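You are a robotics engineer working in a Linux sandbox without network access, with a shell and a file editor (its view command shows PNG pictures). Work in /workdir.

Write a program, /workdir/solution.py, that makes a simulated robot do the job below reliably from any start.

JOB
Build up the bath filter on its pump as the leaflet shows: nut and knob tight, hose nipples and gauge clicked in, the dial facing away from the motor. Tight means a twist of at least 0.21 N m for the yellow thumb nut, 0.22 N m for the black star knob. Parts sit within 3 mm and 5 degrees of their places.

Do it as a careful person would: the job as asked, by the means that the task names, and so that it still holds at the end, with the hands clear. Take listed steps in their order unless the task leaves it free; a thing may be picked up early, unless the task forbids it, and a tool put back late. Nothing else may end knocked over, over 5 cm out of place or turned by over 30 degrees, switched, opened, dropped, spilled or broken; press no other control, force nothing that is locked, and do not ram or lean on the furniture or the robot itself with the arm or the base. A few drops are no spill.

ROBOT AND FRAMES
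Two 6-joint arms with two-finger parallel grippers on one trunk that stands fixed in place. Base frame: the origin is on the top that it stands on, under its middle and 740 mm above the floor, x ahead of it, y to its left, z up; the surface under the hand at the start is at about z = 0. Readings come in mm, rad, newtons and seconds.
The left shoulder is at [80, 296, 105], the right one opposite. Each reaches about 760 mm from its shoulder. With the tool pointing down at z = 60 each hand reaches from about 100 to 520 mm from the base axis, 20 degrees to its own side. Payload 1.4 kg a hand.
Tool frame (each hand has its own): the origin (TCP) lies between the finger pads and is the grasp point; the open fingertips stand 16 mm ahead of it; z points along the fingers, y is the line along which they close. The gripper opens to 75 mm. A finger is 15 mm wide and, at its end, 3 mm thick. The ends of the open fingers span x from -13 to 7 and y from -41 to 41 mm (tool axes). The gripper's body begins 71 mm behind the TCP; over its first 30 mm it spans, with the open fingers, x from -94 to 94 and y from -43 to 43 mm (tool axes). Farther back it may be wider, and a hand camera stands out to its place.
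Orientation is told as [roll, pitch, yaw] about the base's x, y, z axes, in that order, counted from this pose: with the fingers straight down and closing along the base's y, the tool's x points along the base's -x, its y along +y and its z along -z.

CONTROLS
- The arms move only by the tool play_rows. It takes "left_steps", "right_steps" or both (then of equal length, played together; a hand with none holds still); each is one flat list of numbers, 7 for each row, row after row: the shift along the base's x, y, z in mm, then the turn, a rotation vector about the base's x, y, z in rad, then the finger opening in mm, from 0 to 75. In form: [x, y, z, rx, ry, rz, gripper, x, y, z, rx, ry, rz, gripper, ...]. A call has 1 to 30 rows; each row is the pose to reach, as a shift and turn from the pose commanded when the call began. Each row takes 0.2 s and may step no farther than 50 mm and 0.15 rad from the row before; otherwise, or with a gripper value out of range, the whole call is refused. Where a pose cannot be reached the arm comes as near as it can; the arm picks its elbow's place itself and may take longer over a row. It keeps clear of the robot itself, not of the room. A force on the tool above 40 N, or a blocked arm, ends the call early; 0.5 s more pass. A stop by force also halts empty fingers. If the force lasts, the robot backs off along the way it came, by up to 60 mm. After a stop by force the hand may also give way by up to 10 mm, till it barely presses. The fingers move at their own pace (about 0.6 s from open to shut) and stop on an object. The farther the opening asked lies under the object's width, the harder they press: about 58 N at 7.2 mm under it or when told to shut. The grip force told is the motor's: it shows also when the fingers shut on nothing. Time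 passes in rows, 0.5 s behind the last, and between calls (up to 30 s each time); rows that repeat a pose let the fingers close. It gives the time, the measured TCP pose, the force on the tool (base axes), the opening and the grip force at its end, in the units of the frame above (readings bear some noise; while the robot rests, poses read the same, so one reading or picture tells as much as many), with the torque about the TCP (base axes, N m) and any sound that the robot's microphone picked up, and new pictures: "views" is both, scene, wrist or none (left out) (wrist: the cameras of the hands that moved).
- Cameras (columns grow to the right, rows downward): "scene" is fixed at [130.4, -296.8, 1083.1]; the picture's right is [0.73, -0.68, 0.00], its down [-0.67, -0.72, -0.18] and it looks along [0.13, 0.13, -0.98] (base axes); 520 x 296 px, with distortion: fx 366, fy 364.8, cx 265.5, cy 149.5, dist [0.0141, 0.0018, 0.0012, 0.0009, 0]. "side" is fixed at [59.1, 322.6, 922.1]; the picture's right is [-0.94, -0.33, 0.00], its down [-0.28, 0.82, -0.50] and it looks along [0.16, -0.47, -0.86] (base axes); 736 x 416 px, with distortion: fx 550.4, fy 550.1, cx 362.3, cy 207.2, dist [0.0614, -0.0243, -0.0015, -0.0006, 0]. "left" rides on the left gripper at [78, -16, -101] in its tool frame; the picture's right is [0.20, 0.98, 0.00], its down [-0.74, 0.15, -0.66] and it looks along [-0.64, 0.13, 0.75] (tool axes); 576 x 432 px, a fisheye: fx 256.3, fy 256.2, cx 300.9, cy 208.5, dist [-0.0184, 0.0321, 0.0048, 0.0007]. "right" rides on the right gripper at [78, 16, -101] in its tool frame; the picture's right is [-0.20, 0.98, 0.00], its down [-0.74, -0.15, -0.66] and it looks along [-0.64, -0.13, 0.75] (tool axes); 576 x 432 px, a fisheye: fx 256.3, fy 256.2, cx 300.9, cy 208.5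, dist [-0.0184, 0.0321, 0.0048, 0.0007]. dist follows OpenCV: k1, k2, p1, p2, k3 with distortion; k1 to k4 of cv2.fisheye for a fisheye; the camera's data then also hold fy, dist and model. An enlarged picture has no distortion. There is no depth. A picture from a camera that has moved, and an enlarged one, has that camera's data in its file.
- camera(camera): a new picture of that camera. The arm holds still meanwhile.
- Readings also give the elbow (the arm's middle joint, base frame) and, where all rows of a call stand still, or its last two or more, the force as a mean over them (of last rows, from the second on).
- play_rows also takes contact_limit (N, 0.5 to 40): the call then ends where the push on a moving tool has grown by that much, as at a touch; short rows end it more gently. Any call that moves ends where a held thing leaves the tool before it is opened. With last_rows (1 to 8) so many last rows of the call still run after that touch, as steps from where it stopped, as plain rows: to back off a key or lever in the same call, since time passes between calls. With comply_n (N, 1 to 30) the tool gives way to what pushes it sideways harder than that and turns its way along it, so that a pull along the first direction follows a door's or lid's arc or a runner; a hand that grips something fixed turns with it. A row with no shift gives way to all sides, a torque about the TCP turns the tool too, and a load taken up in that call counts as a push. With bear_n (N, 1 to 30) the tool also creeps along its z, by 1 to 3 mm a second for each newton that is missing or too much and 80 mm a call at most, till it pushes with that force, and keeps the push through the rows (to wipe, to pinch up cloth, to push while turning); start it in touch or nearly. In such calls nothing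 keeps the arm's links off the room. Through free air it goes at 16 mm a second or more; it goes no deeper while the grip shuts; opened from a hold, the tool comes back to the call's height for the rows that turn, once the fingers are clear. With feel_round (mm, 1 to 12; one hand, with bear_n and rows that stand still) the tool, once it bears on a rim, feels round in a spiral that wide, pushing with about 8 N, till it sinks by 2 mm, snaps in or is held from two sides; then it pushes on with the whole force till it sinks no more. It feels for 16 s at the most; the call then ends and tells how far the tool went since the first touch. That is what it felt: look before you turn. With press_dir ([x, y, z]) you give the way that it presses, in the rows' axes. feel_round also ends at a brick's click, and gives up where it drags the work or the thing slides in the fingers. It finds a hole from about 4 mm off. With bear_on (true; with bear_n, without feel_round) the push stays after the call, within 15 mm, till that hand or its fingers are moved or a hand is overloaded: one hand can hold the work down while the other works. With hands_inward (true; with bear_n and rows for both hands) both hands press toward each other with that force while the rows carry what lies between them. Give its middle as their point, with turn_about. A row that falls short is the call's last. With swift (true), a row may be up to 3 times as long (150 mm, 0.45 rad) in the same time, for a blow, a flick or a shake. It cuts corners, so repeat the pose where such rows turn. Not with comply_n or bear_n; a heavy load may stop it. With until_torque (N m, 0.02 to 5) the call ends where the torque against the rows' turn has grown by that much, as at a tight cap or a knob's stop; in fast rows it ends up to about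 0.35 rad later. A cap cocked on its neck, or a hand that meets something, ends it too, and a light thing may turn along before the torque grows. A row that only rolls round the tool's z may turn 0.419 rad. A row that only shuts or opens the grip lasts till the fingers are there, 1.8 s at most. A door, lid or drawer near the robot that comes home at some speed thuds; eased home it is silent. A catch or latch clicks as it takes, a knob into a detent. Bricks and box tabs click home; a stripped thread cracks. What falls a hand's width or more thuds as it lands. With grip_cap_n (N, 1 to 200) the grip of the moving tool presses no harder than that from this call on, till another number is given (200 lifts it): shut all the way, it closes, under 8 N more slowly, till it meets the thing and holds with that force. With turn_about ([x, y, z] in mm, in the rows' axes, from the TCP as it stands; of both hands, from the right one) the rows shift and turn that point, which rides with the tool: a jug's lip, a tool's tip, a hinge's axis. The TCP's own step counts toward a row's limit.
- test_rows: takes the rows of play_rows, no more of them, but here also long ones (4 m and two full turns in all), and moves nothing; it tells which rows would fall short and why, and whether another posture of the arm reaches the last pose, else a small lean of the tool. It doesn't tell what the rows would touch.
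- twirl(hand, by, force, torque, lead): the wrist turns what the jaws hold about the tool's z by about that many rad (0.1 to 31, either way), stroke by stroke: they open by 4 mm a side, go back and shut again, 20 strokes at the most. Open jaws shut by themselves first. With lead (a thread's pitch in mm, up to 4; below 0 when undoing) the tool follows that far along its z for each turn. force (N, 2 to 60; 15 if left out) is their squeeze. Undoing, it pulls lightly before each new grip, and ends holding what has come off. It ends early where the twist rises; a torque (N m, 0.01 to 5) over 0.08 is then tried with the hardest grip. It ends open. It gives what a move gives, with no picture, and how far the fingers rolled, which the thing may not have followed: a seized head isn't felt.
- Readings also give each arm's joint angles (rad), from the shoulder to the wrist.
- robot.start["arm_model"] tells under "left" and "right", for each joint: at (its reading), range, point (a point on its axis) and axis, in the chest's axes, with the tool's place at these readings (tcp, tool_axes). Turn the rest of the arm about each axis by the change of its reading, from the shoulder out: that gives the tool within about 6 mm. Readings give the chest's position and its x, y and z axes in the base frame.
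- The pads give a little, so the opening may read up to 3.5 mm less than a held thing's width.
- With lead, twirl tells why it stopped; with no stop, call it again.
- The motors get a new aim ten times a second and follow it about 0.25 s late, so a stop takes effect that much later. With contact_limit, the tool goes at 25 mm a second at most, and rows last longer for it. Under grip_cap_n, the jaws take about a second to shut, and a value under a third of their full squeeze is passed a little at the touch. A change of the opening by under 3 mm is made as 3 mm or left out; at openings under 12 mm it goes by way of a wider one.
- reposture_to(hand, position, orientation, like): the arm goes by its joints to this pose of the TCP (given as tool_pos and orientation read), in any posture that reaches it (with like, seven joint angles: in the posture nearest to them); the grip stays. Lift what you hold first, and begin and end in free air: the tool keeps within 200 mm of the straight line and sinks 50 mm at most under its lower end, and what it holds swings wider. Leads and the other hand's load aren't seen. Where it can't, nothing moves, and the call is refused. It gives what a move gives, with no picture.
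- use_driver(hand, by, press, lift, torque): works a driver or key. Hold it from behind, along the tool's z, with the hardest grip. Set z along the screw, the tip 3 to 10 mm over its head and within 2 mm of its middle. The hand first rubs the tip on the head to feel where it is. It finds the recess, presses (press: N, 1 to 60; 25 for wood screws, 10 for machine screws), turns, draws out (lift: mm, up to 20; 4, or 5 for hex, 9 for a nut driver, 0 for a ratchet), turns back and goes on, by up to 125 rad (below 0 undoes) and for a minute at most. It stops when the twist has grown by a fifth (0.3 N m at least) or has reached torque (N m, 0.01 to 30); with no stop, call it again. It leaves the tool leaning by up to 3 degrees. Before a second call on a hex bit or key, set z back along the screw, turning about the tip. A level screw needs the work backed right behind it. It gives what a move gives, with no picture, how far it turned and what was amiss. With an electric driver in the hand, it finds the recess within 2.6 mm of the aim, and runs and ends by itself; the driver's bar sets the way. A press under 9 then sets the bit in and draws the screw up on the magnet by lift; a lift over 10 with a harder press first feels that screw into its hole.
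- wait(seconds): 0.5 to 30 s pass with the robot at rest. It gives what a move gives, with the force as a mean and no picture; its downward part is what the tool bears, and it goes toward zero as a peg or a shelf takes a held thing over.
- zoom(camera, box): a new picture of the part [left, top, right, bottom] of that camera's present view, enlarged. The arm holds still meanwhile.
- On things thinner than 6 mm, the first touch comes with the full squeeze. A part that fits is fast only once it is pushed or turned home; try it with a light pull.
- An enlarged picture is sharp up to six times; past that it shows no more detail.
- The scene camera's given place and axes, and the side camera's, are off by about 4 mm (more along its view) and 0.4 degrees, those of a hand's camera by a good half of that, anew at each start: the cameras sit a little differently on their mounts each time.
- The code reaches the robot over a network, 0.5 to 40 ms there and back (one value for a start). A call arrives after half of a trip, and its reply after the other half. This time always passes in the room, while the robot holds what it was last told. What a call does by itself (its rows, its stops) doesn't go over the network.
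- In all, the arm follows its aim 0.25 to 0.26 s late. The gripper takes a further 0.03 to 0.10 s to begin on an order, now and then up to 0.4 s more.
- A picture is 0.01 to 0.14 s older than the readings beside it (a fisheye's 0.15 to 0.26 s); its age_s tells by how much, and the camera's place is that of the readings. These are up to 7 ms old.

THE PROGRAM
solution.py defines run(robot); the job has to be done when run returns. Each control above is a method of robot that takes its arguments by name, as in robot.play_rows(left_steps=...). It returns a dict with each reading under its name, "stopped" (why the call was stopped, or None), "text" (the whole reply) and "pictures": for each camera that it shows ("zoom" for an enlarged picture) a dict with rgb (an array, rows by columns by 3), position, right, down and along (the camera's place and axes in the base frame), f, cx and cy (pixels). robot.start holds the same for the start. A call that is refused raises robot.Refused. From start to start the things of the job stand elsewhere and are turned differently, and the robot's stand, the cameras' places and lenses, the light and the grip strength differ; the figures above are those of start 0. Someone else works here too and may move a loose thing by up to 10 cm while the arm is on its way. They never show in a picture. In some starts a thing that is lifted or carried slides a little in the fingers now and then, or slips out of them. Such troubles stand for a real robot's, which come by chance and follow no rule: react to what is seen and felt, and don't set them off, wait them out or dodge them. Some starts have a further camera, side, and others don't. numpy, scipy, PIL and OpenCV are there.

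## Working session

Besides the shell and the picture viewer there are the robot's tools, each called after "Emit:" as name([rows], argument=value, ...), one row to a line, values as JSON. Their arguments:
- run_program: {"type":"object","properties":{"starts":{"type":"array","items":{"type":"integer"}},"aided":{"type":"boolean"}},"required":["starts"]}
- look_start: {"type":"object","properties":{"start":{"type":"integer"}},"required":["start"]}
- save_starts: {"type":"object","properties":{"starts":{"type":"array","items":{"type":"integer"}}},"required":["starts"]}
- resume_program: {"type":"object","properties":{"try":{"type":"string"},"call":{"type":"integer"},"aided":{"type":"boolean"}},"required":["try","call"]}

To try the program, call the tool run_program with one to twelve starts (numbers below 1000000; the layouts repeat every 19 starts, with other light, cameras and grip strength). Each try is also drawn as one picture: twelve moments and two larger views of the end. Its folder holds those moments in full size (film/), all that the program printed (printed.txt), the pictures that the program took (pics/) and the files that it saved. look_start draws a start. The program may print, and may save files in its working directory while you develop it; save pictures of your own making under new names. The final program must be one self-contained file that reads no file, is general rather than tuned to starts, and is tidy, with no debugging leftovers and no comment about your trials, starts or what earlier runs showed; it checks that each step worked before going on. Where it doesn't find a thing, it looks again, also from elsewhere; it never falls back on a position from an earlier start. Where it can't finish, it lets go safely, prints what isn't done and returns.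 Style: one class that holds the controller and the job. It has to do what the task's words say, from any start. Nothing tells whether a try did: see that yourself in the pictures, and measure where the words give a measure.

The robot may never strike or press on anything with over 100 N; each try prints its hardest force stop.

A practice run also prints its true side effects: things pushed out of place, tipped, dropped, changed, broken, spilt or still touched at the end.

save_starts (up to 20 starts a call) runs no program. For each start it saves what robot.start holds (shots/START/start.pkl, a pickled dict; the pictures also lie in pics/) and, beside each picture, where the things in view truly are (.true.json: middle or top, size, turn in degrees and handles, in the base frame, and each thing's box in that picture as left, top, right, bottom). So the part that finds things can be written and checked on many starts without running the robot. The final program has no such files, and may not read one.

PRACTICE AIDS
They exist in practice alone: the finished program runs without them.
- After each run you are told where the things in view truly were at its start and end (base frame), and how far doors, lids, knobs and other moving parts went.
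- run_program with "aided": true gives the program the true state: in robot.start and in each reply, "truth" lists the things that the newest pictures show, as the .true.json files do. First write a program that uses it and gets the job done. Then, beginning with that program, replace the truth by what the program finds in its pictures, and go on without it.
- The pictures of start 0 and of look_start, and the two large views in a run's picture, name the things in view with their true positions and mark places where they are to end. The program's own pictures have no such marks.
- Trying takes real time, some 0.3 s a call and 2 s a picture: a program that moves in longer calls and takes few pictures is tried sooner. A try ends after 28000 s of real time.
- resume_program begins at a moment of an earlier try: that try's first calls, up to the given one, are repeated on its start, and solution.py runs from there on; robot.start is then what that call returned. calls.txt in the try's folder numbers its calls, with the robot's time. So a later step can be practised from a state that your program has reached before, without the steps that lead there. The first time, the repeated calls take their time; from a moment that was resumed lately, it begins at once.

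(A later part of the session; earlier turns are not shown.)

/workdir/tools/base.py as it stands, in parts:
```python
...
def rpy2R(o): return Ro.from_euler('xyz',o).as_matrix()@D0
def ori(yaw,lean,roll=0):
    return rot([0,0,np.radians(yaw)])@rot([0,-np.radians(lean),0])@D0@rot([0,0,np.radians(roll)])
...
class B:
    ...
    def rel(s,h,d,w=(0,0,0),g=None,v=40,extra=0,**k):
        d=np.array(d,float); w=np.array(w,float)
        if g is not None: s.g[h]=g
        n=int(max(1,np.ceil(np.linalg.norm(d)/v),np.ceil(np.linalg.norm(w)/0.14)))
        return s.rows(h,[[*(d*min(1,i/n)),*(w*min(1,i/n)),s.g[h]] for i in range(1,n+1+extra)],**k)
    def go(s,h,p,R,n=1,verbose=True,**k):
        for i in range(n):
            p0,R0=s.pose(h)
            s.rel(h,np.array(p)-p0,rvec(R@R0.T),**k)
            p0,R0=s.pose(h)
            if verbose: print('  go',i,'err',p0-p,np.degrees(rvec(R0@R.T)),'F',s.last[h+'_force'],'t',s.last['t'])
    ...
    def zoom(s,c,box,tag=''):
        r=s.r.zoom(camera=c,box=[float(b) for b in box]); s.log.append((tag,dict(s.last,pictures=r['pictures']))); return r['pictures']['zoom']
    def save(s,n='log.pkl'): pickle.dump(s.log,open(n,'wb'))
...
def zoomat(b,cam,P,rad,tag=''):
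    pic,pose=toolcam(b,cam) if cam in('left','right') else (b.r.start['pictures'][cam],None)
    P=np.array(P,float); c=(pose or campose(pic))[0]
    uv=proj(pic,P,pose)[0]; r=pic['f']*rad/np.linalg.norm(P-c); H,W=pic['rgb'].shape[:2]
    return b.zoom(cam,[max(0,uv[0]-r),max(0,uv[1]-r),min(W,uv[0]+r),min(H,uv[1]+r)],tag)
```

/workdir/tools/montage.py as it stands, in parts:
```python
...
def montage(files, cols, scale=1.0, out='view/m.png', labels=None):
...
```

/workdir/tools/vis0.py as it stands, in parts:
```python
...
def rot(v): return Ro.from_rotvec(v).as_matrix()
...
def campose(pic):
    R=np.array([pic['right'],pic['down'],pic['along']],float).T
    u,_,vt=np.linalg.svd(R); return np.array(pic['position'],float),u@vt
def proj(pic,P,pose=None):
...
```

View /workdir/view/m1.png

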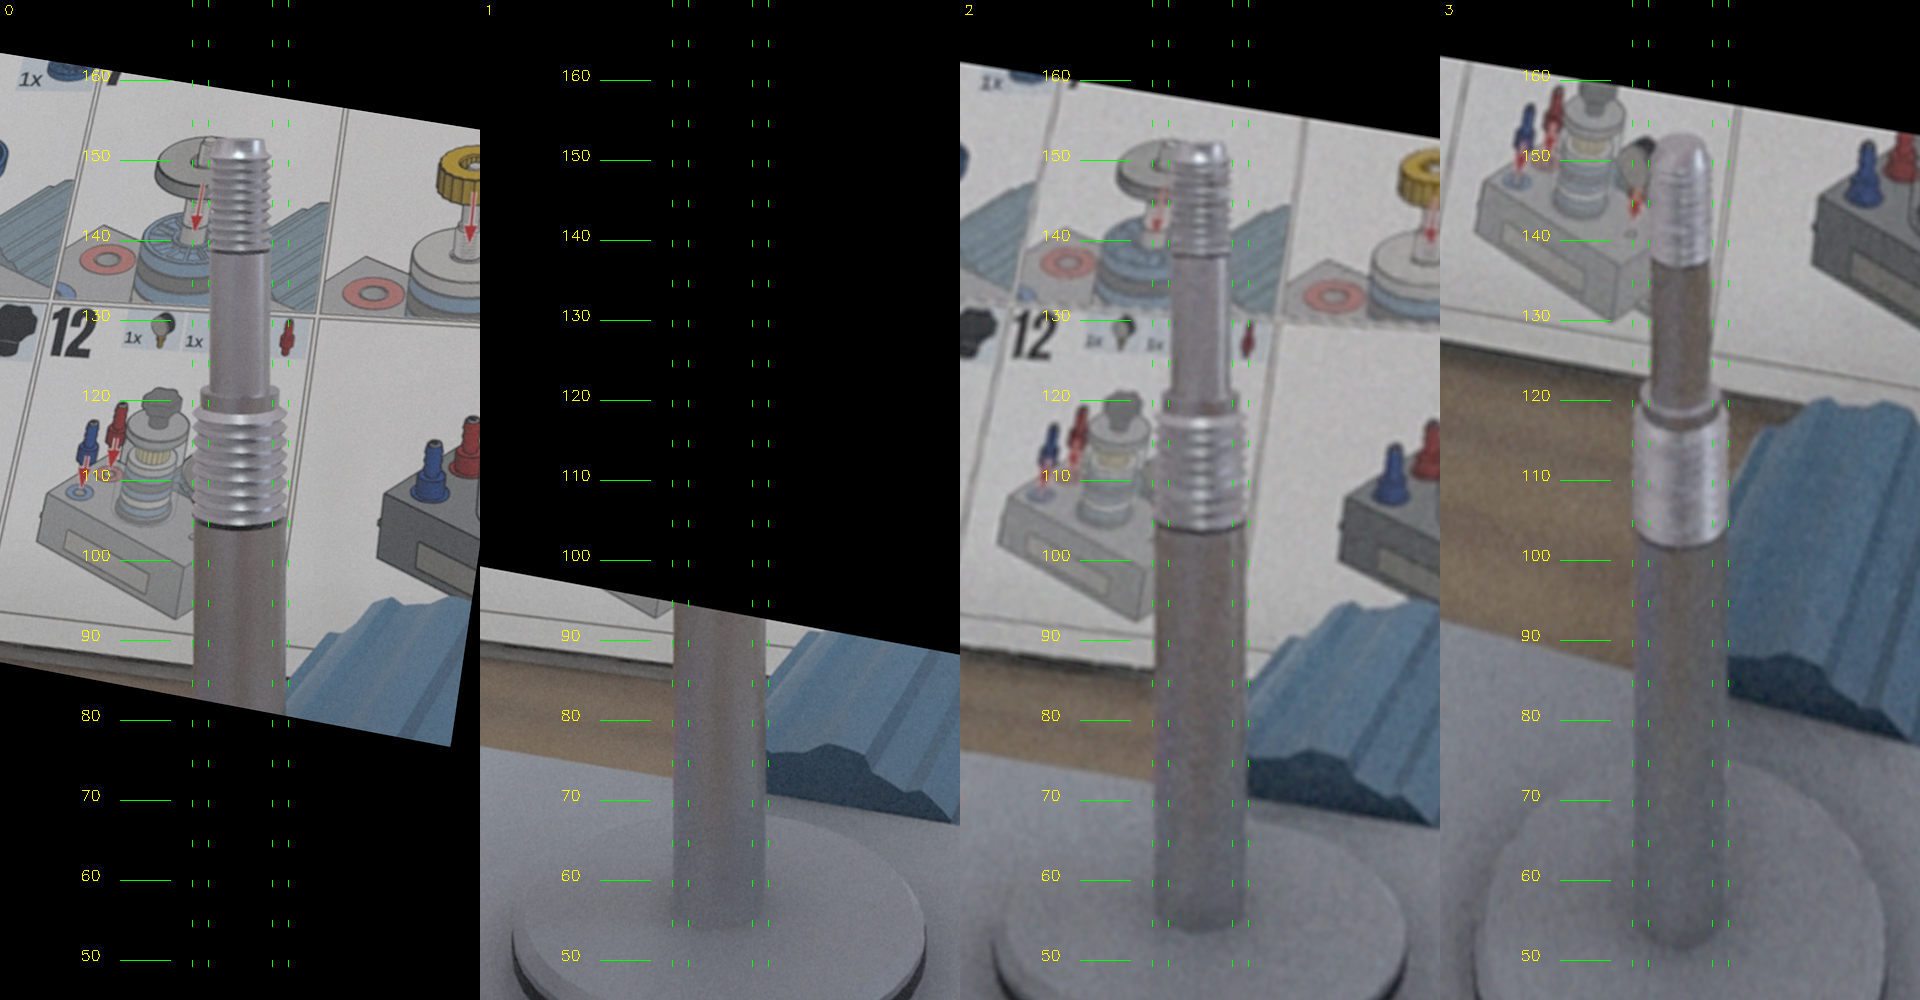

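```bash
cd /workdir
cat > /tmp/a.py <<'E'
import sys; sys.path.insert(0,'/workdir/tools')
from fit0 import *; from base import rpy2R; from kin import Kin
import pickle
np.set_printoptions(precision=2,suppress=True,linewidth=200)
L,D,g=pickle.load(open('/tmp/poses2.pkl','rb'))
k=Kin(pickle.load(open('/workdir/shots/12/start.pkl','rb'))['arm_model']['right'])
A=[];Y=[]
def sk(v): return np.array([[0,-v[2],v[1]],[v[2],0,-v[0]],[-v[1],v[0],0]])
for (t,l),d in zip(L,D):
    pic=l['pictures']['zoom'];c,R=campose(pic); p=np.array(l['right_tool_pos']); Rt=rpy2R(l['right_orientation'])
    q=np.array(l['right_joint angles'])[[0,1,3,4,5,6]]; pp,RR,P,Ax=k.fk(q,True)
    J=np.vstack([np.cross(Ax,p-P).T,Ax.T*200])*np.pi/180
    y=np.r_[c+d[:3]+rot(d[3:])@(p-c)-p,d[3:]*200]
    ms=[(1.5,(P[1]+P[2])/2,2),(1.0,(P[2]+P[3])/2,3),(.4,P[4],4),(.4,P[5],5),(.7,P[5]+Rt[:,2]*50,6)]
    tau=np.array([sum(m*9.81*np.cross(x-P[j],[0,0,-1])@Ax[j] for m,x,n in ms if n>j)/1000 for j in range(6)])
    fr=(np.vstack([np.cross(Ax,p-P).T/1000,Ax.T]).T@np.r_[l['right_force'],l['right_wrist_torque']])
    M=np.c_[J,np.vstack([Rt,np.zeros((3,3))]),np.vstack([-sk(p-c)@Rt,200*Rt])*np.pi/180,(J*tau)[:,1:5],J*np.tanh(fr/np.array([.2,.2,.2,.1,.1,.05])),np.vstack([np.eye(3),np.zeros((3,3))])]
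    A.append(M);Y.append(y)
A=np.vstack(A);Y=np.concatenate(Y)
for name,sg in (('off',[2]*6+[1e-3]*3+[1e-3]*3+[1e-4]*4+[1e-4]*6+[.5]*3),('off+cam',[2]*6+[2]*3+[.2]*3+[1e-4]*4+[1e-4]*6+[.5]*3),('+grav',[2]*6+[2]*3+[.2]*3+[.5]*4+[1e-4]*6+[.5]*3),('+bl',[2]*6+[2]*3+[.2]*3+[.5]*4+[.3]*6+[.5]*3)):
    sg=np.array(sg); x=np.linalg.solve(A.T@A/.25+np.diag(1/sg**2),A.T@Y/.25); r=(Y-A@x).reshape(-1,6)
    print(name,'\n off',x[:6],'cam',x[6:12],'grav',x[12:16],'bl',x[16:22],x[22:],'\n rms back',r[:19].std(0),'pose',np.sqrt((r[19:]**2).mean(0)))
print(r[19:])
E
python3 /tmp/a.py
```

```text
off 
 off [-0.74  0.01 -0.42  2.1  -1.43 -0.25] cam [ 0. -0. -0.  0.  0.  0.] grav [0. 0. 0. 0.] bl [ 0.  0. -0. -0.  0. -0.] [ 2.41 -0.57 -0.18] 
 rms back [0.63 0.58 0.39 0.22 0.13 0.46] pose [0.94 1.45 0.83 0.44 0.6  0.42]
off+cam 
 off [-0.8  -0.01  0.17  1.53 -1.43 -0.31] cam [ 1.41 -0.06 -2.67 -0.01  0.   -0.  ] grav [ 0. -0.  0. -0.] bl [ 0.  0.  0.  0.  0. -0.] [3.31 0.12 0.04] 
 rms back [0.62 0.58 0.39 0.22 0.13 0.46] pose [0.61 0.83 0.62 0.46 0.58 0.42]
+grav 
 off [-0.8  -0.14  0.61  1.32 -1.44 -0.3 ] cam [ 1.35 -0.08 -3.18 -0.01  0.07 -0.  ] grav [ 0.01 -0.05  0.05 -0.42] bl [ 0. -0.  0.  0.  0. -0.] [3.39 0.15 0.19] 
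 rms back [0.62 0.58 0.39 0.22 0.13 0.46] pose [0.56 0.8  0.63 0.45 0.58 0.41]
+bl 
 off [-0.86 -0.08  0.64  1.24 -1.45 -0.35] cam [ 1.41  0.12 -3.63 -0.02  0.04 -0.01] grav [ 0.01 -0.04  0.03 -0.27] bl [ 0.15 -0.03  0.03 -0.01  0.01  0.  ] [3.29 0.11 0.19] 
 rms back [0.5  0.37 0.39 0.22 0.13 0.27] pose [0.67 0.71 0.63 0.47 0.55 0.46]
[[-0.37  0.63  0.04  0.1   0.2   0.55]
 [ 0.31  0.04  0.51 -0.05 -0.42  0.02]
 [-0.52  0.62 -0.26 -0.45 -0.84 -0.1 ]
 [-0.23 -0.95 -0.35  0.29  0.28  0.09]
 [ 0.48 -1.07  0.41 -0.58 -0.12 -0.35]
 [ 0.05  1.01 -0.    0.14  0.2   0.17]
 [-1.47  0.45 -0.08  0.3   0.18  0.77]
 [-1.01  0.5   0.55 -0.03 -0.22  0.29]
 [ 0.17  1.03  0.45  0.65  0.53 -0.08]
 [-0.18 -0.14 -1.56  0.39  0.01  0.27]
 [ 0.56  0.97  0.47  0.28 -0.17 -0.06]
 [ 1.34 -0.68 -0.37 -0.65  0.81 -0.77]
 [ 0.24 -0.38 -1.27  0.33  0.24  0.52]
 [ 0.35 -0.28 -0.22  1.06 -1.42  0.94]]
```

```bash
cd /workdir
cat > solution.py <<'E'
import sys; sys.path.insert(0,'/workdir/tools')
from base import *
def run(robot):
    b=B(robot); h='right'
    b.go(h,[330,-330,230],ori(0,30),1,False)
    C=campose(robot.start['pictures']['scene'])[0]
    P=np.array([380,-520,340.])
    d=(P-C)/np.linalg.norm(P-C)
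    z=np.cross(d,np.cross([1,-0.5,0],d)); z/=np.linalg.norm(z)
    b.go(h,P,ori(-30,80),1,False)
    R=np.c_[np.cross(-d,z),-d,z]
    b.go(h,P,R,3,True,g=0,extra=3)
    zoomat(b,'scene',P-z*100-R[:,0]*20,150,'y')
    zoomat(b,'scene',P-z*30-R[:,0]*20,70,'y')
    b.go(h,P,ori(-30,80),1,False,g=0)
    b.go(h,[330,-330,230],ori(0,30),1,False)
    for g in (0,20,46,75):
        b.rel(h,[0,0,0],g=g,extra=4); b.zoom(h,[200,130,400,260],'fing')
    for name,p in (('sleeve',[422,-277,40]),('lid',[340,-349,7]),('red',[416,-401,9]),('gauge',[527,-516,10]),('knob',[162,-394,15]),('nut',[100,-484,7])):
        p=np.array(p,float); v=p[:2]-[60,-300]; yaw=np.degrees(np.arctan2(v[1],v[0])); r=np.linalg.norm(v); e=np.r_[v/r,0]
        for (off,zz,lean) in {'sleeve':[(-70,90,20),(0,130,15)],'lid':[(-60,40,25),(0,50,0)],'red':[(-10,40,20),(40,60,0)],'gauge':[(-10,45,30),(-50,35,30)],'knob':[(10,70,-10),(0,45,0)],'nut':[(10,40,0)]}[name]:
            t=p*[1,1,0]+e*off
            b.go(h,t+[0,0,125],ori(yaw,max(lean,5)),1,False)
            b.go(h,t+[0,0,zz],ori(yaw,lean),2,False)
            zoomat(b,h,p,60 if name=='sleeve' else 42,name)
        b.rel(h,[0,0,125-zz+5])
    b.save()
E
```

```text
(no output)
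```

Emit:
run_program(starts=[12])

```text
start 12: the program ran to its end; ended at 59 s after 67 calls; force stops 0; side effects: none; picture: runs/007_start12/film.png
truly, at the start (base frame, mm): blue filter grid middle [317.0, 189.0, 4.0], turned 49.0 degrees; white filter disc middle [234.0, 88.0, 4.0], turned 102.0 degrees; blue filter grid middle [91.0, -128.0, 4.0], turned 2.0 degrees; black carbon disc middle [365.0, 1.0, 4.0], turned 90.0 degrees; blue filter grid middle [193.0, -38.0, 4.0], turned 47.0 degrees; steel press plate middle [189.0, -165.0, 4.0], turned -141.0 degrees; clear filter sleeve middle [422.0, -277.0, 40.0], turned 170.0 degrees; grey filter lid middle [340.0, -349.0, 7.0], turned 2.0 degrees; yellow thumb nut middle [100.0, -484.0, 7.0], turned 107.0 degrees; black star knob middle [162.0, -394.0, 15.0], turned -65.0 degrees; red hose nipple middle [416.0, -401.0, 9.0], turned 67.0 degrees; blue hose nipple middle [214.0, -252.0, 9.0], turned 175.0 degrees; pressure gauge middle [527.0, -516.0, 10.0], turned -72.0 degrees; filter leaflet middle [575.0, -175.0, 133.0], turned -88.0 degrees; fittings holder middle [278.0, -555.0, 12.0], turned -90.0 degrees; green lens middle [328.0, -713.0, 23.0], turned -90.0 degrees
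truly, at the end (base frame, mm): blue filter grid middle [317.0, 189.0, 4.0], turned 49.0 degrees; white filter disc middle [234.0, 88.0, 4.0], turned 102.0 degrees; blue filter grid middle [91.0, -128.0, 4.0], turned 2.0 degrees; black carbon disc middle [365.0, 1.0, 4.0], turned 90.0 degrees; blue filter grid middle [193.0, -38.0, 4.0], turned 47.0 degrees; steel press plate middle [189.0, -165.0, 4.0], turned -141.0 degrees; clear filter sleeve middle [422.0, -277.0, 40.0], turned 170.0 degrees; grey filter lid middle [340.0, -349.0, 7.0], turned 2.0 degrees; yellow thumb nut middle [100.0, -484.0, 7.0], turned 107.0 degrees; black star knob middle [162.0, -394.0, 15.0], turned -65.0 degrees; red hose nipple middle [416.0, -401.0, 9.0], turned 67.0 degrees; blue hose nipple middle [214.0, -252.0, 9.0], turned 175.0 degrees; pressure gauge middle [527.0, -516.0, 10.0], turned -72.0 degrees; fittings holder middle [278.0, -555.0, 12.0], turned -90.0 degrees; spectacle frame middle [247.0, -755.0, 24.0], turned -90.0 degrees; green lens middle [328.0, -713.0, 23.0], turned -90.0 degrees
  go 0 err [ 1.2 -0.3  0.6] [-4.15  6.03 -2.61] F [0.3, -0.5, 2.4] t 6.2
  go 1 err [ 1.2 -0.3  0.8] [-4.2   5.93 -2.58] F [-1.1, -0.3, -0.7] t 7.0
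  go 2 err [1.5 0.9 2. ] [-3.41  5.5  -2.04] F [-0.9, 1.2, 0.4] t 7.7
```

```bash
cd /workdir; cat > /tmp/a.py <<'E'
import sys; sys.path.insert(0,'/workdir/tools')
from vis0 import *; from base import rpy2R; from montage import montage
import pickle,glob
log=pickle.load(open(sorted(glob.glob('/workdir/runs/*_start12/log.pkl'))[-1],'rb'))
ims=[]
for t,l in log[:2]:
    pic=l['pictures']['zoom']; p=np.array(l['right_tool_pos']); R=rpy2R(l['right_orientation'])
    k=3 if len(ims)%2==0 else 7
    zz,aa=np.meshgrid(np.arange(-800,200)/k,np.arange(-560,320)/k)
    P=p+zz.reshape(-1,1)*R[:,2]+aa.reshape(-1,1)*R[:,0]
    uv=proj(pic,P).astype(np.float32).reshape(*zz.shape,2)
    im=cv2.remap(pic['rgb'][:,:,::-1],uv[...,0],uv[...,1],cv2.INTER_CUBIC)
    im=(255*(im/255.)**0.6).astype(np.uint8).copy()
    for v in range(-260,40,20):
        cv2.line(im,(800+v*k,0),(800+v*k,880),(0,255,0),1); cv2.putText(im,str(v),(800+v*k,30),0,0.5,(0,255,255))
    for v in range(-140,101,20):
        cv2.line(im,(0,560+v*k),(1000,560+v*k),(0,255,0),1); cv2.putText(im,str(v),(0,560+v*k),0,0.5,(0,255,255))
    ims.append(im)
montage(ims,2,0.9,'view/m1.png')
montage([(255*(l['pictures']['zoom']['rgb'][:,:,::-1]/255.)**.7).astype(np.uint8) for t,l in log[2:]],5,0.7,'view/m2.png')
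E
python3 /tmp/a.py
```

```text
(no output)
```

View /workdir/view/m1.png

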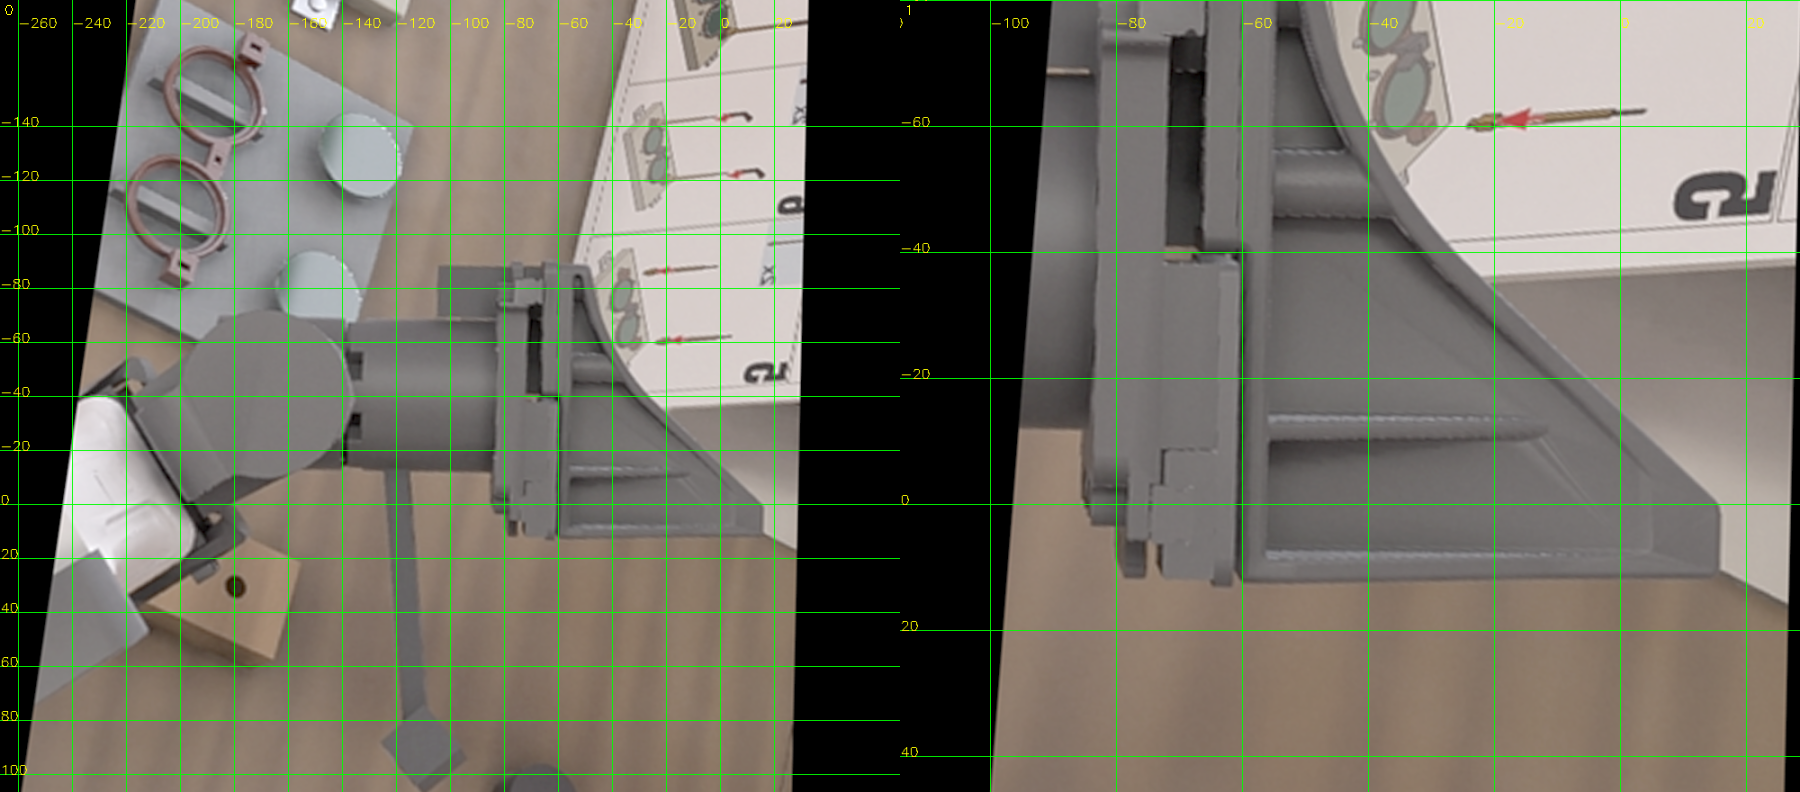

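View /workdir/view/m2.png

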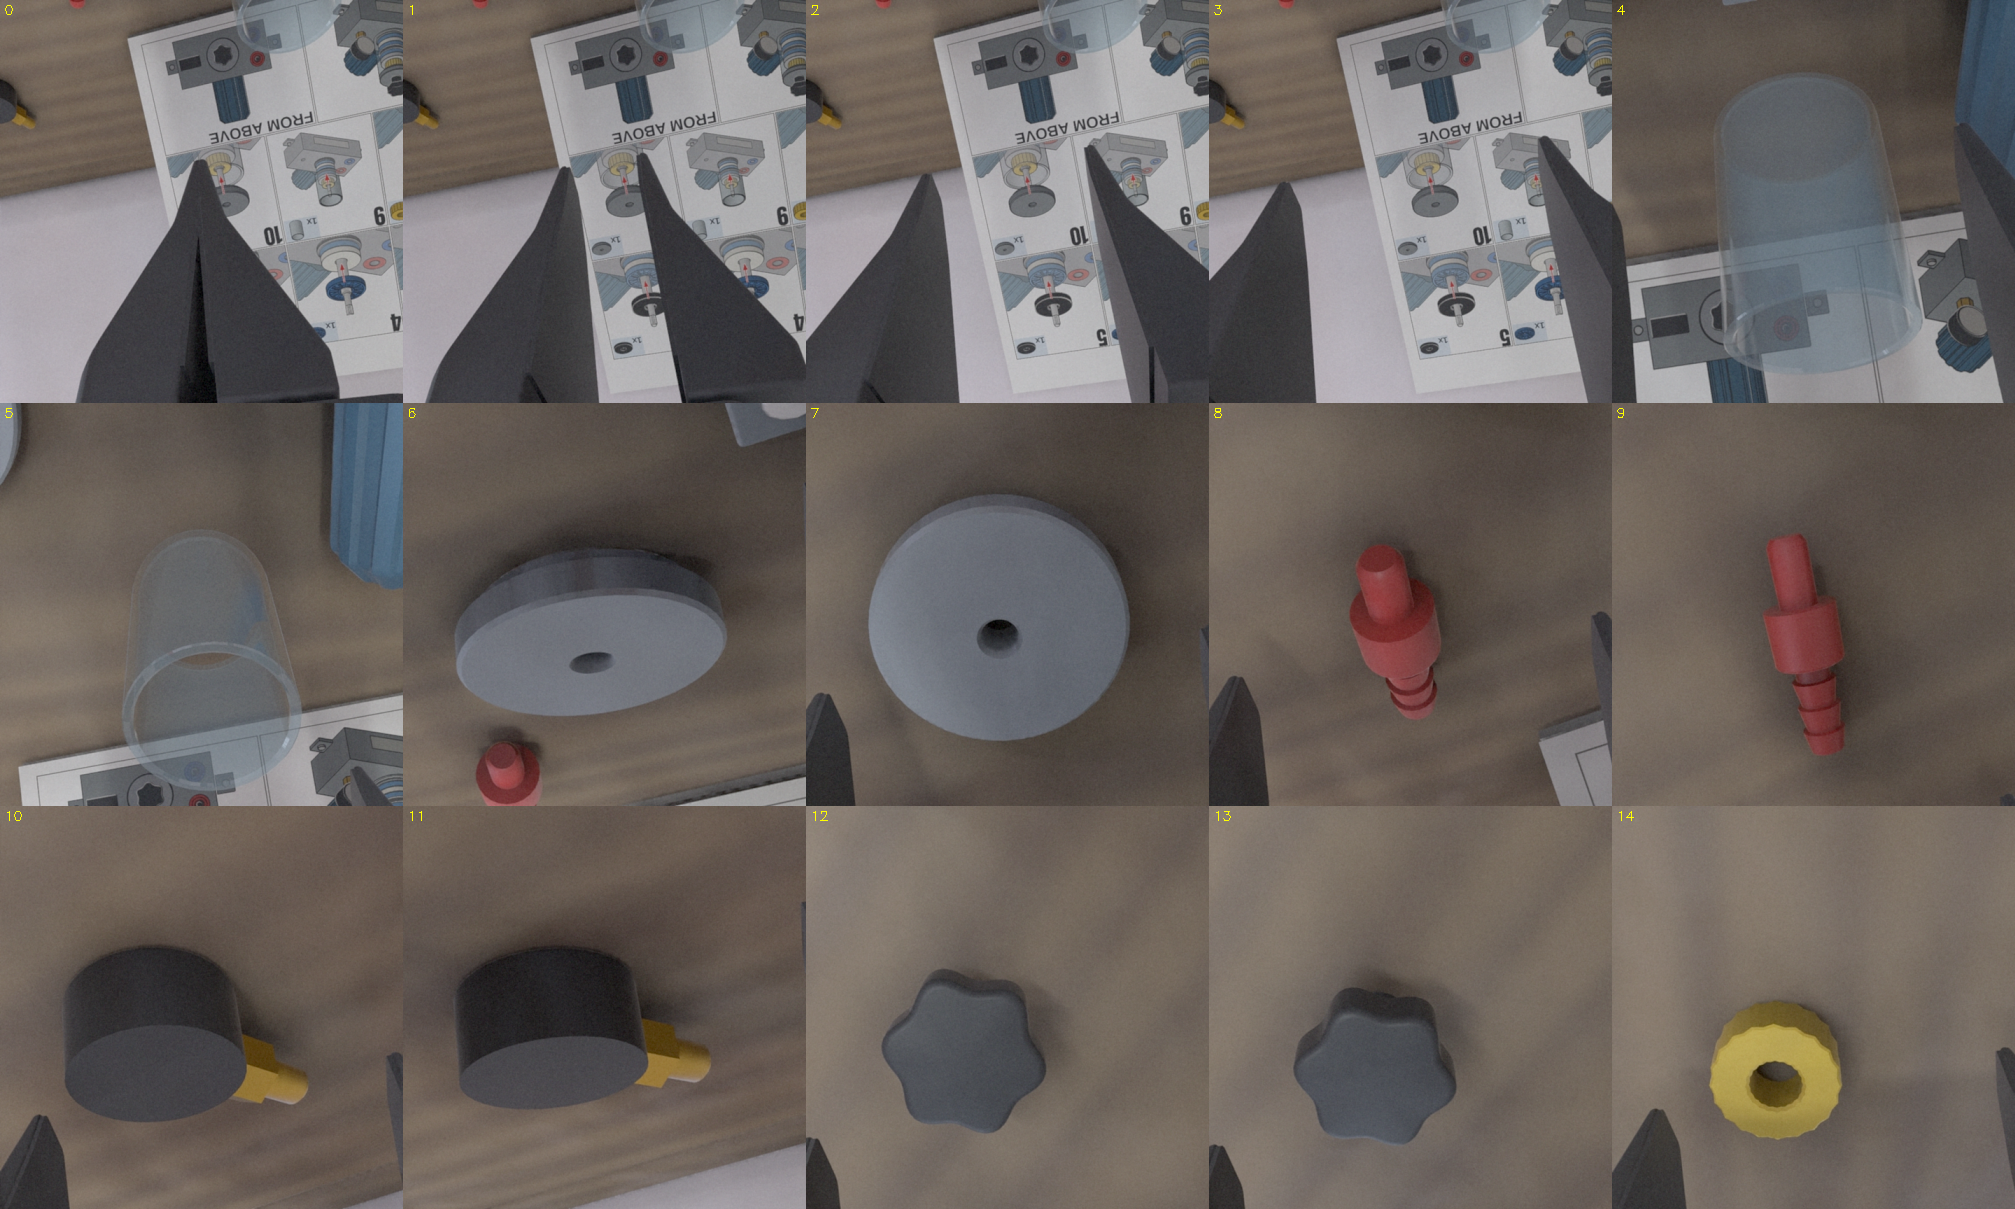

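```bash
cd /workdir
mkdir -p dev; cat > dev/p1_math.py <<'E'
"""Builds up the bath filter on its pump, as the leaflet shows.

Lengths are in mm and angles in rad. A pose is a 4 x 4 matrix in the base frame.
"""
from types import SimpleNamespace

import cv2
import numpy as np
from scipy import ndimage
from scipy.spatial.transform import Rotation

DEG = np.pi / 180
UP = np.array([0.0, 0.0, 1.0])
HANDS = ("left", "right")


# Poses

def rotation(vector):
    return Rotation.from_rotvec(vector).as_matrix()


def rotvec(matrix):
    return Rotation.from_matrix(matrix).as_rotvec()


def pose(place=(0, 0, 0), axes=np.eye(3)):
    result = np.eye(4)
    result[:3, :3], result[:3, 3] = axes, place
    return result


def flat_pose(x, y, z, yaw):
    return pose((x, y, z), rotation(UP * yaw))


def invert(frame):
    return pose(-frame[:3, :3].T @ frame[:3, 3], frame[:3, :3].T)


def carry(frame, points):
    return np.asarray(points, float) @ frame[:3, :3].T + frame[:3, 3]


def nudged(frame, step):
    """The frame shifted by step[:3] and turned about its own origin by step[3:]."""
    return pose(frame[:3, 3] + step[:3], rotation(step[3:]) @ frame[:3, :3])


def shifted(frame, shift):
    return pose(frame[:3, 3] + shift, frame[:3, :3])


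def swung(frame, about, turn):
    """The frame turned by a rotation vector about a point."""
    spin = rotation(turn)
    return pose(about + spin @ (frame[:3, 3] - about), spin @ frame[:3, :3])


def step_between(start, end):
    return np.r_[end[:3, 3] - start[:3, 3], rotvec(end[:3, :3] @ start[:3, :3].T)]


def lever(arm):
    """Maps a small step of a body to the step of its point that lies `arm` away."""
    result = np.eye(6)
    result[:3, 3:] = np.cross(np.eye(3), arm).T
    return result


def both(axes):
    return np.kron(np.eye(2), axes)


def unit(vector):
    return vector / (np.linalg.norm(vector, axis=-1, keepdims=True) + 1e-12)


def bearing(vector):
    return np.arctan2(vector[1], vector[0])


def heading(yaw):
    return np.array([np.cos(yaw), np.sin(yaw), 0.0])


def wrapped(angle, period=2 * np.pi):
    return (angle + period / 2) % period - period / 2


def tool_axes(yaw, lean):
    """Fingers closing level, leaning from straight down toward the heading `yaw`."""
    return rotation(UP * yaw) @ rotation([0, -lean, 0]) @ np.diag([-1.0, 1.0, -1.0])


# The arm: swing, shoulder, elbow, wrist pitch, wrist yaw and roll

SHOULDER = (20.0, 105.0)
UPPER_ARM = 264.0
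FOREARM = (245.0, 60.0)
WRIST_LINK = 74.05
WRIST_TO_TCP = np.array([44.07, 0.0, 166.3])
LEVEL_TOOL = np.array([[0.0, 0, 1], [0, 1, 0], [-1, 0, 0]])
JOINT_RANGE = np.array([[-2.58, 2.58], [-1.535, 2.05], [0.04, 3.05], [-1.535, 1.535],
                        [-1.535, 1.535], [-2.055, 2.055]])


def forward(foot, joints):
    """The tool's pose, and a point on each joint's axis with that axis."""
    swing, shoulder, elbow, pitch, yaw, roll = joints
    out, side = heading(swing), heading(swing + np.pi / 2)
    slope = shoulder + elbow - np.pi / 2
    points = [foot, foot + SHOULDER[0] * out + SHOULDER[1] * UP]
    points.append(points[1] + UPPER_ARM * (np.sin(shoulder) * out + np.cos(shoulder) * UP))
    points.append(points[2] + FOREARM[0] * (np.cos(slope) * out - np.sin(slope) * UP)
                  + FOREARM[1] * (np.sin(slope) * out + np.cos(slope) * UP))
    ahead = np.cos(slope + pitch) * out - np.sin(slope + pitch) * UP
    above = np.sin(slope + pitch) * out + np.cos(slope + pitch) * UP
    wrist = points[3] + WRIST_LINK * ahead
    along = np.cos(yaw) * ahead - np.sin(yaw) * side
    across = np.sin(yaw) * ahead + np.cos(yaw) * side
    axes = np.array([np.sin(roll) * across - np.cos(roll) * above,
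                     np.cos(roll) * across + np.sin(roll) * above, along]).T
    return (pose(wrist + axes @ WRIST_TO_TCP, axes), np.array(points + [wrist, wrist]),
            np.array([UP, side, side, side, -above, along]))


def inverse(foot, tool):
    """The joint angles for a pose of the tool; None beyond the arm's length."""
    wrist = tool[:3, 3] - tool[:3, :3] @ WRIST_TO_TCP - foot
    swing = bearing(wrist)
    out, side = heading(swing), heading(swing + np.pi / 2)
    along = tool[:3, 2]
    dip = np.arctan2(-along[2], along @ out)
    yaw = -np.arcsin(np.clip(along @ side, -1, 1))
    above = np.sin(dip) * out + np.cos(dip) * UP
    roll = np.arctan2(tool[:3, 1] @ above, -tool[:3, 0] @ above)
    reach = wrist @ out - SHOULDER[0] - WRIST_LINK * np.cos(dip)
    rise = wrist[2] - SHOULDER[1] + WRIST_LINK * np.sin(dip)
    forearm = np.hypot(*FOREARM)
    cosine = (reach ** 2 + rise ** 2 - UPPER_ARM ** 2 - forearm ** 2) / (2 * UPPER_ARM * forearm)
    if abs(cosine) > 0.995:
        return None
    bend = np.arccos(cosine)
    shoulder = np.arctan2(reach, rise) - np.arctan2(forearm * np.sin(bend), UPPER_ARM + forearm * cosine)
    elbow = bend + np.arctan2(FOREARM[1], FOREARM[0])
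    return np.array([swing, shoulder, elbow, dip - (shoulder + elbow - np.pi / 2), yaw, roll])


def joint_room(joints):
    """How far the joints stay from their limits; below 0 where the pose is out of reach."""
    if joints is None:
        return -1.0
    return min((joints - JOINT_RANGE[:, 0]).min(), (JOINT_RANGE[:, 1] - joints).min())


def joint_errors(foot, joints):
    """Maps an arm's unknowns (six zero errors, three gives under weight) to joint errors."""
    tool, points, axes = forward(foot, joints)
    centres = np.array([points[1:3].mean(0), points[2:4].mean(0), points[4], points[4] + 70 * tool[:3, 2]])
    weights = np.array([15.0, 10.0, 8.0, 7.0])
    result = np.c_[np.eye(6), np.zeros((6, 3))]
    for k in range(3):
        arms = np.cross(centres[k:] - points[k + 1], -UP) @ axes[k + 1]
        result[k + 1, 6 + k] = weights[k:] @ arms / 1000
    return result


def jacobian(foot, joints, point):
    _, points, axes = forward(foot, joints)
    return np.vstack([np.cross(axes, point - points).T, axes.T])
E
cat > dev/p2_vision.py <<'E'


# Cameras

def camera_pose(picture):
    u, _, vt = np.linalg.svd(np.array([picture["right"], picture["down"], picture["along"]], float).T)
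    return pose(picture["position"], u @ vt)


def project(lens, camera, points):
    """Pixels of points in the base frame; points behind the camera land far outside."""
    x, y, z = carry(invert(camera), np.atleast_2d(points)).T
    if lens.get("model") == "fisheye":
        radius = np.hypot(x, y) + 1e-9
        angle = np.arctan2(radius, z)
        gain = angle * np.polyval(np.r_[lens["dist"][::-1], 1], np.minimum(angle, 1.4) ** 2) / radius
        x, y = x * gain, y * gain
    else:
        x, y = np.clip([x, y] / np.maximum(z, 1.0), -8, 8)
        if lens.get("model") == "radial":
            k1, k2, p1, p2, k3 = lens["dist"]
            r2 = np.minimum(x * x + y * y, 1.5)
            gain = 1 + k1 * r2 + k2 * r2 ** 2 + k3 * r2 ** 3
            x, y = (x * gain + 2 * p1 * x * y + p2 * (r2 + 2 * x * x),
                    y * gain + 2 * p2 * x * y + p1 * (r2 + 2 * y * y))
    return np.c_[lens["f"] * x + lens["cx"], lens.get("fy", lens["f"]) * y + lens["cy"]]


def sample(image, pixels):
    pixels = np.asarray(pixels, np.float32)
    grid = pixels if pixels.ndim == 3 else pixels[None]
    values = cv2.remap(image, grid[..., 0], grid[..., 1], cv2.INTER_LINEAR, borderMode=cv2.BORDER_REPLICATE)
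    return values if pixels.ndim == 3 else values[0]


def within(image, pixels, margin=2):
    limit = np.array(image.shape[1::-1]) - 1 - margin
    return ((pixels >= margin) & (pixels <= limit)).all(-1)


def tones(rgb, blur=1.0):
    """Log brightness and two log colour ratios: edges in them hardly depend on the light."""
    r, g, b = np.log(cv2.GaussianBlur(rgb.astype(np.float32), (0, 0), blur) + 20).transpose(2, 0, 1)
    return np.dstack([(r + g + b) / 3, 1.2 * (r - b), 1.2 * (g - (r + b) / 2)])


# Shapes. A piece is a turned profile of (height, radius) with an optional bore and lobes.

def piece(profile, frame=np.eye(4), bore=0.0, lobes=0, depth=0.0, clear=False):
    return SimpleNamespace(profile=np.array(profile, float), frame=frame, bore=bore, lobes=lobes,
                           depth=depth, clear=clear)


def ring(centre, radius, count, lobes=0, depth=0.0):
    """Points of a level ring with their tangents."""
    angle = (np.arange(count) + 0.5) * 2 * np.pi / count
    curve = [(radius + depth * np.cos(lobes * a))[:, None] * np.c_[np.cos(a), np.sin(a), 0 * a]
             for a in (angle, angle + 1e-3)]
    return np.c_[curve[0] + centre, unit(curve[1] - curve[0])]


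def line(start, end, count):
    start, end = np.array(start, float), np.array(end, float)
    share = (np.arange(count)[:, None] + 0.5) / count
    return np.c_[start + share * (end - start), np.tile(unit(end - start), (count, 1))]


def moved_edges(frame, edges):
    return np.c_[carry(frame, edges[:, :3]), edges[:, 3:] @ frame[:3, :3].T]


def inside(pieces, points):
    result = np.zeros(points.shape[:-1], bool)
    for part in pieces:
        if not part.clear:
            x, y, z = np.moveaxis(carry(invert(part.frame), points), -1, 0)
            wall = np.interp(z, *part.profile.T) + part.depth * np.cos(part.lobes * np.arctan2(y, x))
            radius = np.hypot(x, y)
            result |= ((z > part.profile[0, 0] + 0.05) & (z < part.profile[-1, 0] - 0.05)
                       & (radius < wall - 0.1) & (radius > part.bore - 1e-9))
    return result


def outline(pieces, eye):
    """The edges of a shape that are seen from `eye`, all in the shape's frame."""
    edges = []
    for part in pieces:
        own = []
        seen_from = carry(invert(part.frame), eye)
        for height, radius in part.profile:
            own.append(ring(UP * height, radius, int(16 + 2 * radius), part.lobes, part.depth))
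        if part.bore:
            own += [ring(UP * height, part.bore, int(16 + 2 * part.bore)) for height in part.profile[[0, -1], 0]]
        for (low, r0), (high, r1) in zip(part.profile[:-1], part.profile[1:]):
            if high - low > 2.5 and not part.lobes:
                taper = (r1 - r0) / (high - low)
                cosine = (r0 + taper * (seen_from[2] - low)) / (np.hypot(*seen_from[:2]) + 1e-9)
                if abs(cosine) < 0.95:
                    for sign in (-1, 1):
                        out = heading(bearing(seen_from) + sign * np.arccos(cosine))
                        own.append(line(r0 * out + low * UP, r1 * out + high * UP, int(2 + (high - low) / 2)))
        edges.append(moved_edges(part.frame, np.vstack(own)))
    edges = np.vstack(edges)
    sight = unit(eye - edges[:, :3])
    rays = edges[:, None, :3] + sight[:, None] * np.geomspace(0.7, 70, 24)[:, None]
    return edges[~inside(pieces, rays).any(1)]


def hull_points(pieces):
    """Points that span each piece."""
    return [carry(part.frame, np.vstack([ring(UP * height, radius + part.depth, 16)[:, :3]
                                         for height, radius in part.profile])) for part in pieces]


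# Fitting a shape to the edges in a picture

def cover(view, solids, margin=1.5):
    """Marks as hidden what the convex solids (points in the base frame) cover in the view."""
    for points in solids:
        depth = carry(invert(view.camera), points)[:, 2]
        if depth.max() < 5:
            continue
        pixels = project(view.lens, view.camera, points[depth >= 5])
        hull = cv2.convexHull(np.round(pixels).astype(np.int32))
        cv2.fillConvexPoly(view.hidden, hull, 1)
        width = 2 * margin * view.lens["f"] / max(np.median(depth), 60)
        cv2.polylines(view.hidden, [hull], True, 1, int(width + 2))


def seen_edges(view, edges_of, frame):
    """A shape's visible edge points: in the base frame, as pixels, and their normals there."""
    edges = moved_edges(frame, edges_of(carry(invert(frame), view.camera[:3, 3])))
    pixels = project(view.lens, view.camera, edges[:, :3])
    along = unit(project(view.lens, view.camera, edges[:, :3] + 0.05 * edges[:, 3:]) - pixels)
    keep = within(view.hidden, pixels, 4) & (sample(view.hidden, pixels) == 0)
    return edges[keep, :3], pixels[keep], np.c_[along[:, 1], -along[:, 0]][keep]


def nearest_edges(view, pixels, normals, reach):
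    """How far along each normal the best edge lies, and how distinct it is (0 to 1)."""
    steps = np.arange(-reach - 2, reach + 2.01, max(0.5, reach / 14))
    along = np.c_[-normals[:, 1], normals[:, 0]]
    scan = pixels[:, None] + steps[:, None] * normals[:, None]
    profile = sum(sample(view.tones, scan + side * along[:, None]) for side in (-2, 0, 2)) / 3
    slope = np.linalg.norm(np.gradient(profile, steps, axis=1), axis=2)
    peak = (slope >= np.roll(slope, 1, 1)) & (slope >= np.roll(slope, -1, 1))
    merit = peak * np.minimum(slope, 0.03 + 0.3 * slope) * np.exp(-0.5 * (steps / (0.7 * reach + 0.5)) ** 2)
    best = merit[:, 1:-1].argmax(1) + 1
    before, top, after = (slope[np.arange(len(best)), best + k] for k in (-1, 0, 1))
    fine = np.clip(0.5 * (before - after) / np.minimum(before - 2 * top + after, -1e-9), -1, 1)
    return steps[best] + fine * (steps[1] - steps[0]), np.clip(top / view.grain - 1, 0, 2) / 2


def best_shift(view, pixels, normals, reach):
    """The shift in pixels at which most of the edge points fall on edges that run their way."""
    stride = max(1.0, reach / 24)
    if stride not in view.slopes:
        smooth = cv2.GaussianBlur(view.tones, (0, 0), 0.7 * stride)
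        dy, dx = np.gradient(smooth, axis=(0, 1))
        view.slopes[stride] = np.dstack([(dx * dx).sum(2), (dx * dy).sum(2), (dy * dy).sum(2)]) * (1 + stride ** 2 / 2)
    span = np.arange(-reach, reach + 0.01, stride)
    shifts = np.stack(np.meshgrid(span, span), -1).reshape(-1, 2)
    pick = np.linspace(0, len(pixels) - 1, min(len(pixels), 140)).astype(int)
    xx, xy, yy = np.moveaxis(sample(view.slopes[stride], shifts[:, None] + pixels[pick]), -1, 0)
    nx, ny = normals[pick].T
    across = xx * nx * nx + 2 * xy * nx * ny + yy * ny * ny
    merit = np.maximum(2 * across - xx - yy, 0)
    merit = (merit / (merit + 0.03 ** 2)).mean(1) * (1 - 0.1 * (shifts ** 2).sum(1) / reach ** 2)
    return shifts[merit.argmax()], merit.max()


def fit(view, edges_of, guess, spread, search=0.0, reach=2.5):
    """Fits a shape's pose to a view, from a guess with a 6 x 6 covariance.

    It first slides the outline by up to `search` mm and then follows edges within `reach` mm.
    """
    scale = view.lens["f"] / np.linalg.norm(guess[:3, 3] - view.camera[:3, 3])
    prior = np.linalg.inv(spread)
    result = SimpleNamespace(pose=guess, step=np.zeros(6), spread=spread, support=0.0, count=0, surprise=0.0)
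    ranges = np.maximum(np.geomspace(reach, 0.4, 6) * scale, 1.5)
    for turn, span in enumerate(np.r_[[2.0] * bool(search), ranges]):
        points, pixels, normals = seen_edges(view, edges_of, result.pose)
        if len(points) < 15:
            result.support = 0.0
            return result
        if search and turn == 0:
            offset = normals @ best_shift(view, pixels, normals, np.ceil(search * scale))[0]
            distinct = np.ones(len(points))
        else:
            offset, distinct = nearest_edges(view, pixels, normals, span)
        target = (pixels * normals).sum(1) + offset
        local = carry(invert(result.pose), points)
        noise = max(0.4, 0.08 * scale) * np.sqrt(max(len(points) / 40, 1))
        for again in range(3):
            points = carry(result.pose, local)
            miss = (project(view.lens, view.camera, points) * normals).sum(1) - target
            pull = np.stack([(project(view.lens, view.camera, points + 0.01 * axis) * normals).sum(1)
                             - target - miss for axis in np.eye(3)], 1) / 0.01
            slopes = np.c_[pull, np.cross(points - result.pose[:3, 3], pull)]
            width = np.inf if search and turn == 0 else max(span / (2 + again), 0.6)
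            weight = distinct / (1 + (miss / width) ** 2) ** 2 / noise ** 2
            if search and turn == 0:
                weight = weight / 25
            information = slopes.T @ (weight[:, None] * slopes) + prior
            result.step = result.step - np.linalg.solve(information, slopes.T @ (weight * miss) + prior @ result.step)
            result.pose = nudged(guess, result.step)
    result.spread = np.linalg.inv(information)
    result.count = len(points)
    result.support = float(np.mean(distinct * (np.abs(miss) < max(0.9, 0.25 * scale))))
    result.surprise = float(np.sqrt(result.step @ prior @ result.step))
    return result


def make_view(picture, camera):
    shades = tones(picture["rgb"])
    grain = np.median(np.linalg.norm(np.diff(shades, axis=1), axis=2))
    return SimpleNamespace(lens=picture, camera=camera, tones=shades, grain=float(np.clip(grain, 0.004, 0.012)),
                           hidden=np.zeros(shades.shape[:2], np.uint8), slopes={})
E
cat > /tmp/a.py <<'E'
import pickle
exec(open('/workdir/dev/p1_math.py').read()); exec(open('/workdir/dev/p2_vision.py').read())
np.set_printoptions(precision=3,suppress=True,linewidth=200)
log=pickle.load(open('/workdir/runs/006_start12/log.pkl','rb'))
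M=[]
for t,l in log[24::4]:
    T=pose(l['right_tool_pos'],Rotation.from_euler('xyz',l['right_orientation']).as_matrix()@np.diag([-1,1,-1]))
    q=inverse(np.array([60,-300,0.]),T); print(q-np.array(l['right_joint angles'])[[0,1,3,4,5,6]]+[0,0,0,0,np.pi/2,0],np.abs(forward(np.array([60,-300,0.]),q)[0]-T).max())
for h in HANDS:
    M=[]
    for s in range(19):
        l=pickle.load(open(f'/workdir/shots/{s}/start.pkl','rb'))
        T=pose(l[h+'_tool_pos'],Rotation.from_euler('xyz',l[h+'_orientation']).as_matrix()@np.diag([-1,1,-1]))
        M.append(invert(T)@camera_pose(l['pictures'][h]))
    print(h,np.mean(M,0)[:3],np.std(M,0)[:3].max(0),[pickle.load(open(f'/workdir/shots/{s}/start.pkl','rb'))['pictures'][h]['f'] for s in range(6)])
E
python3 /tmp/a.py
```

```text
[-0.     0.001 -0.001  0.    -0.    -0.001] 5.684341886080802e-14
[ 0.002 -0.001 -0.001  0.     0.002  0.002] 8.526512829121202e-14
[ 0.     0.001 -0.001 -0.001  0.001 -0.001] 5.684341886080802e-14
[ 0.001  0.002 -0.002  0.     0.    -0.001] 5.684341886080802e-14
[-0.     0.001 -0.003  0.001  0.001  0.001] 5.684341886080802e-14
[ 0.     0.001 -0.001 -0.    -0.     0.   ] 5.684341886080802e-14
[-0.    -0.001 -0.    -0.    -0.001 -0.   ] 5.684341886080802e-14
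[-0.003  0.001 -0.001  0.    -0.001 -0.001] 5.684341886080802e-14
left [[   0.203   -0.739   -0.643   78.313]
 [   0.979    0.153    0.134  -16.4  ]
 [  -0.001   -0.657    0.754 -100.47 ]] [0.001 0.001 0.001 0.67 ] [256.3, 256.3, 256.3, 256.3, 256.3, 256.3]
right [[ -0.203  -0.739  -0.643  78.218]
 [  0.979  -0.153  -0.133  16.518]
 [ -0.     -0.657   0.754 -99.771]] [0.001 0.001 0.001 0.85 ] [256.3, 256.3, 256.3, 256.3, 256.3, 256.3]
```

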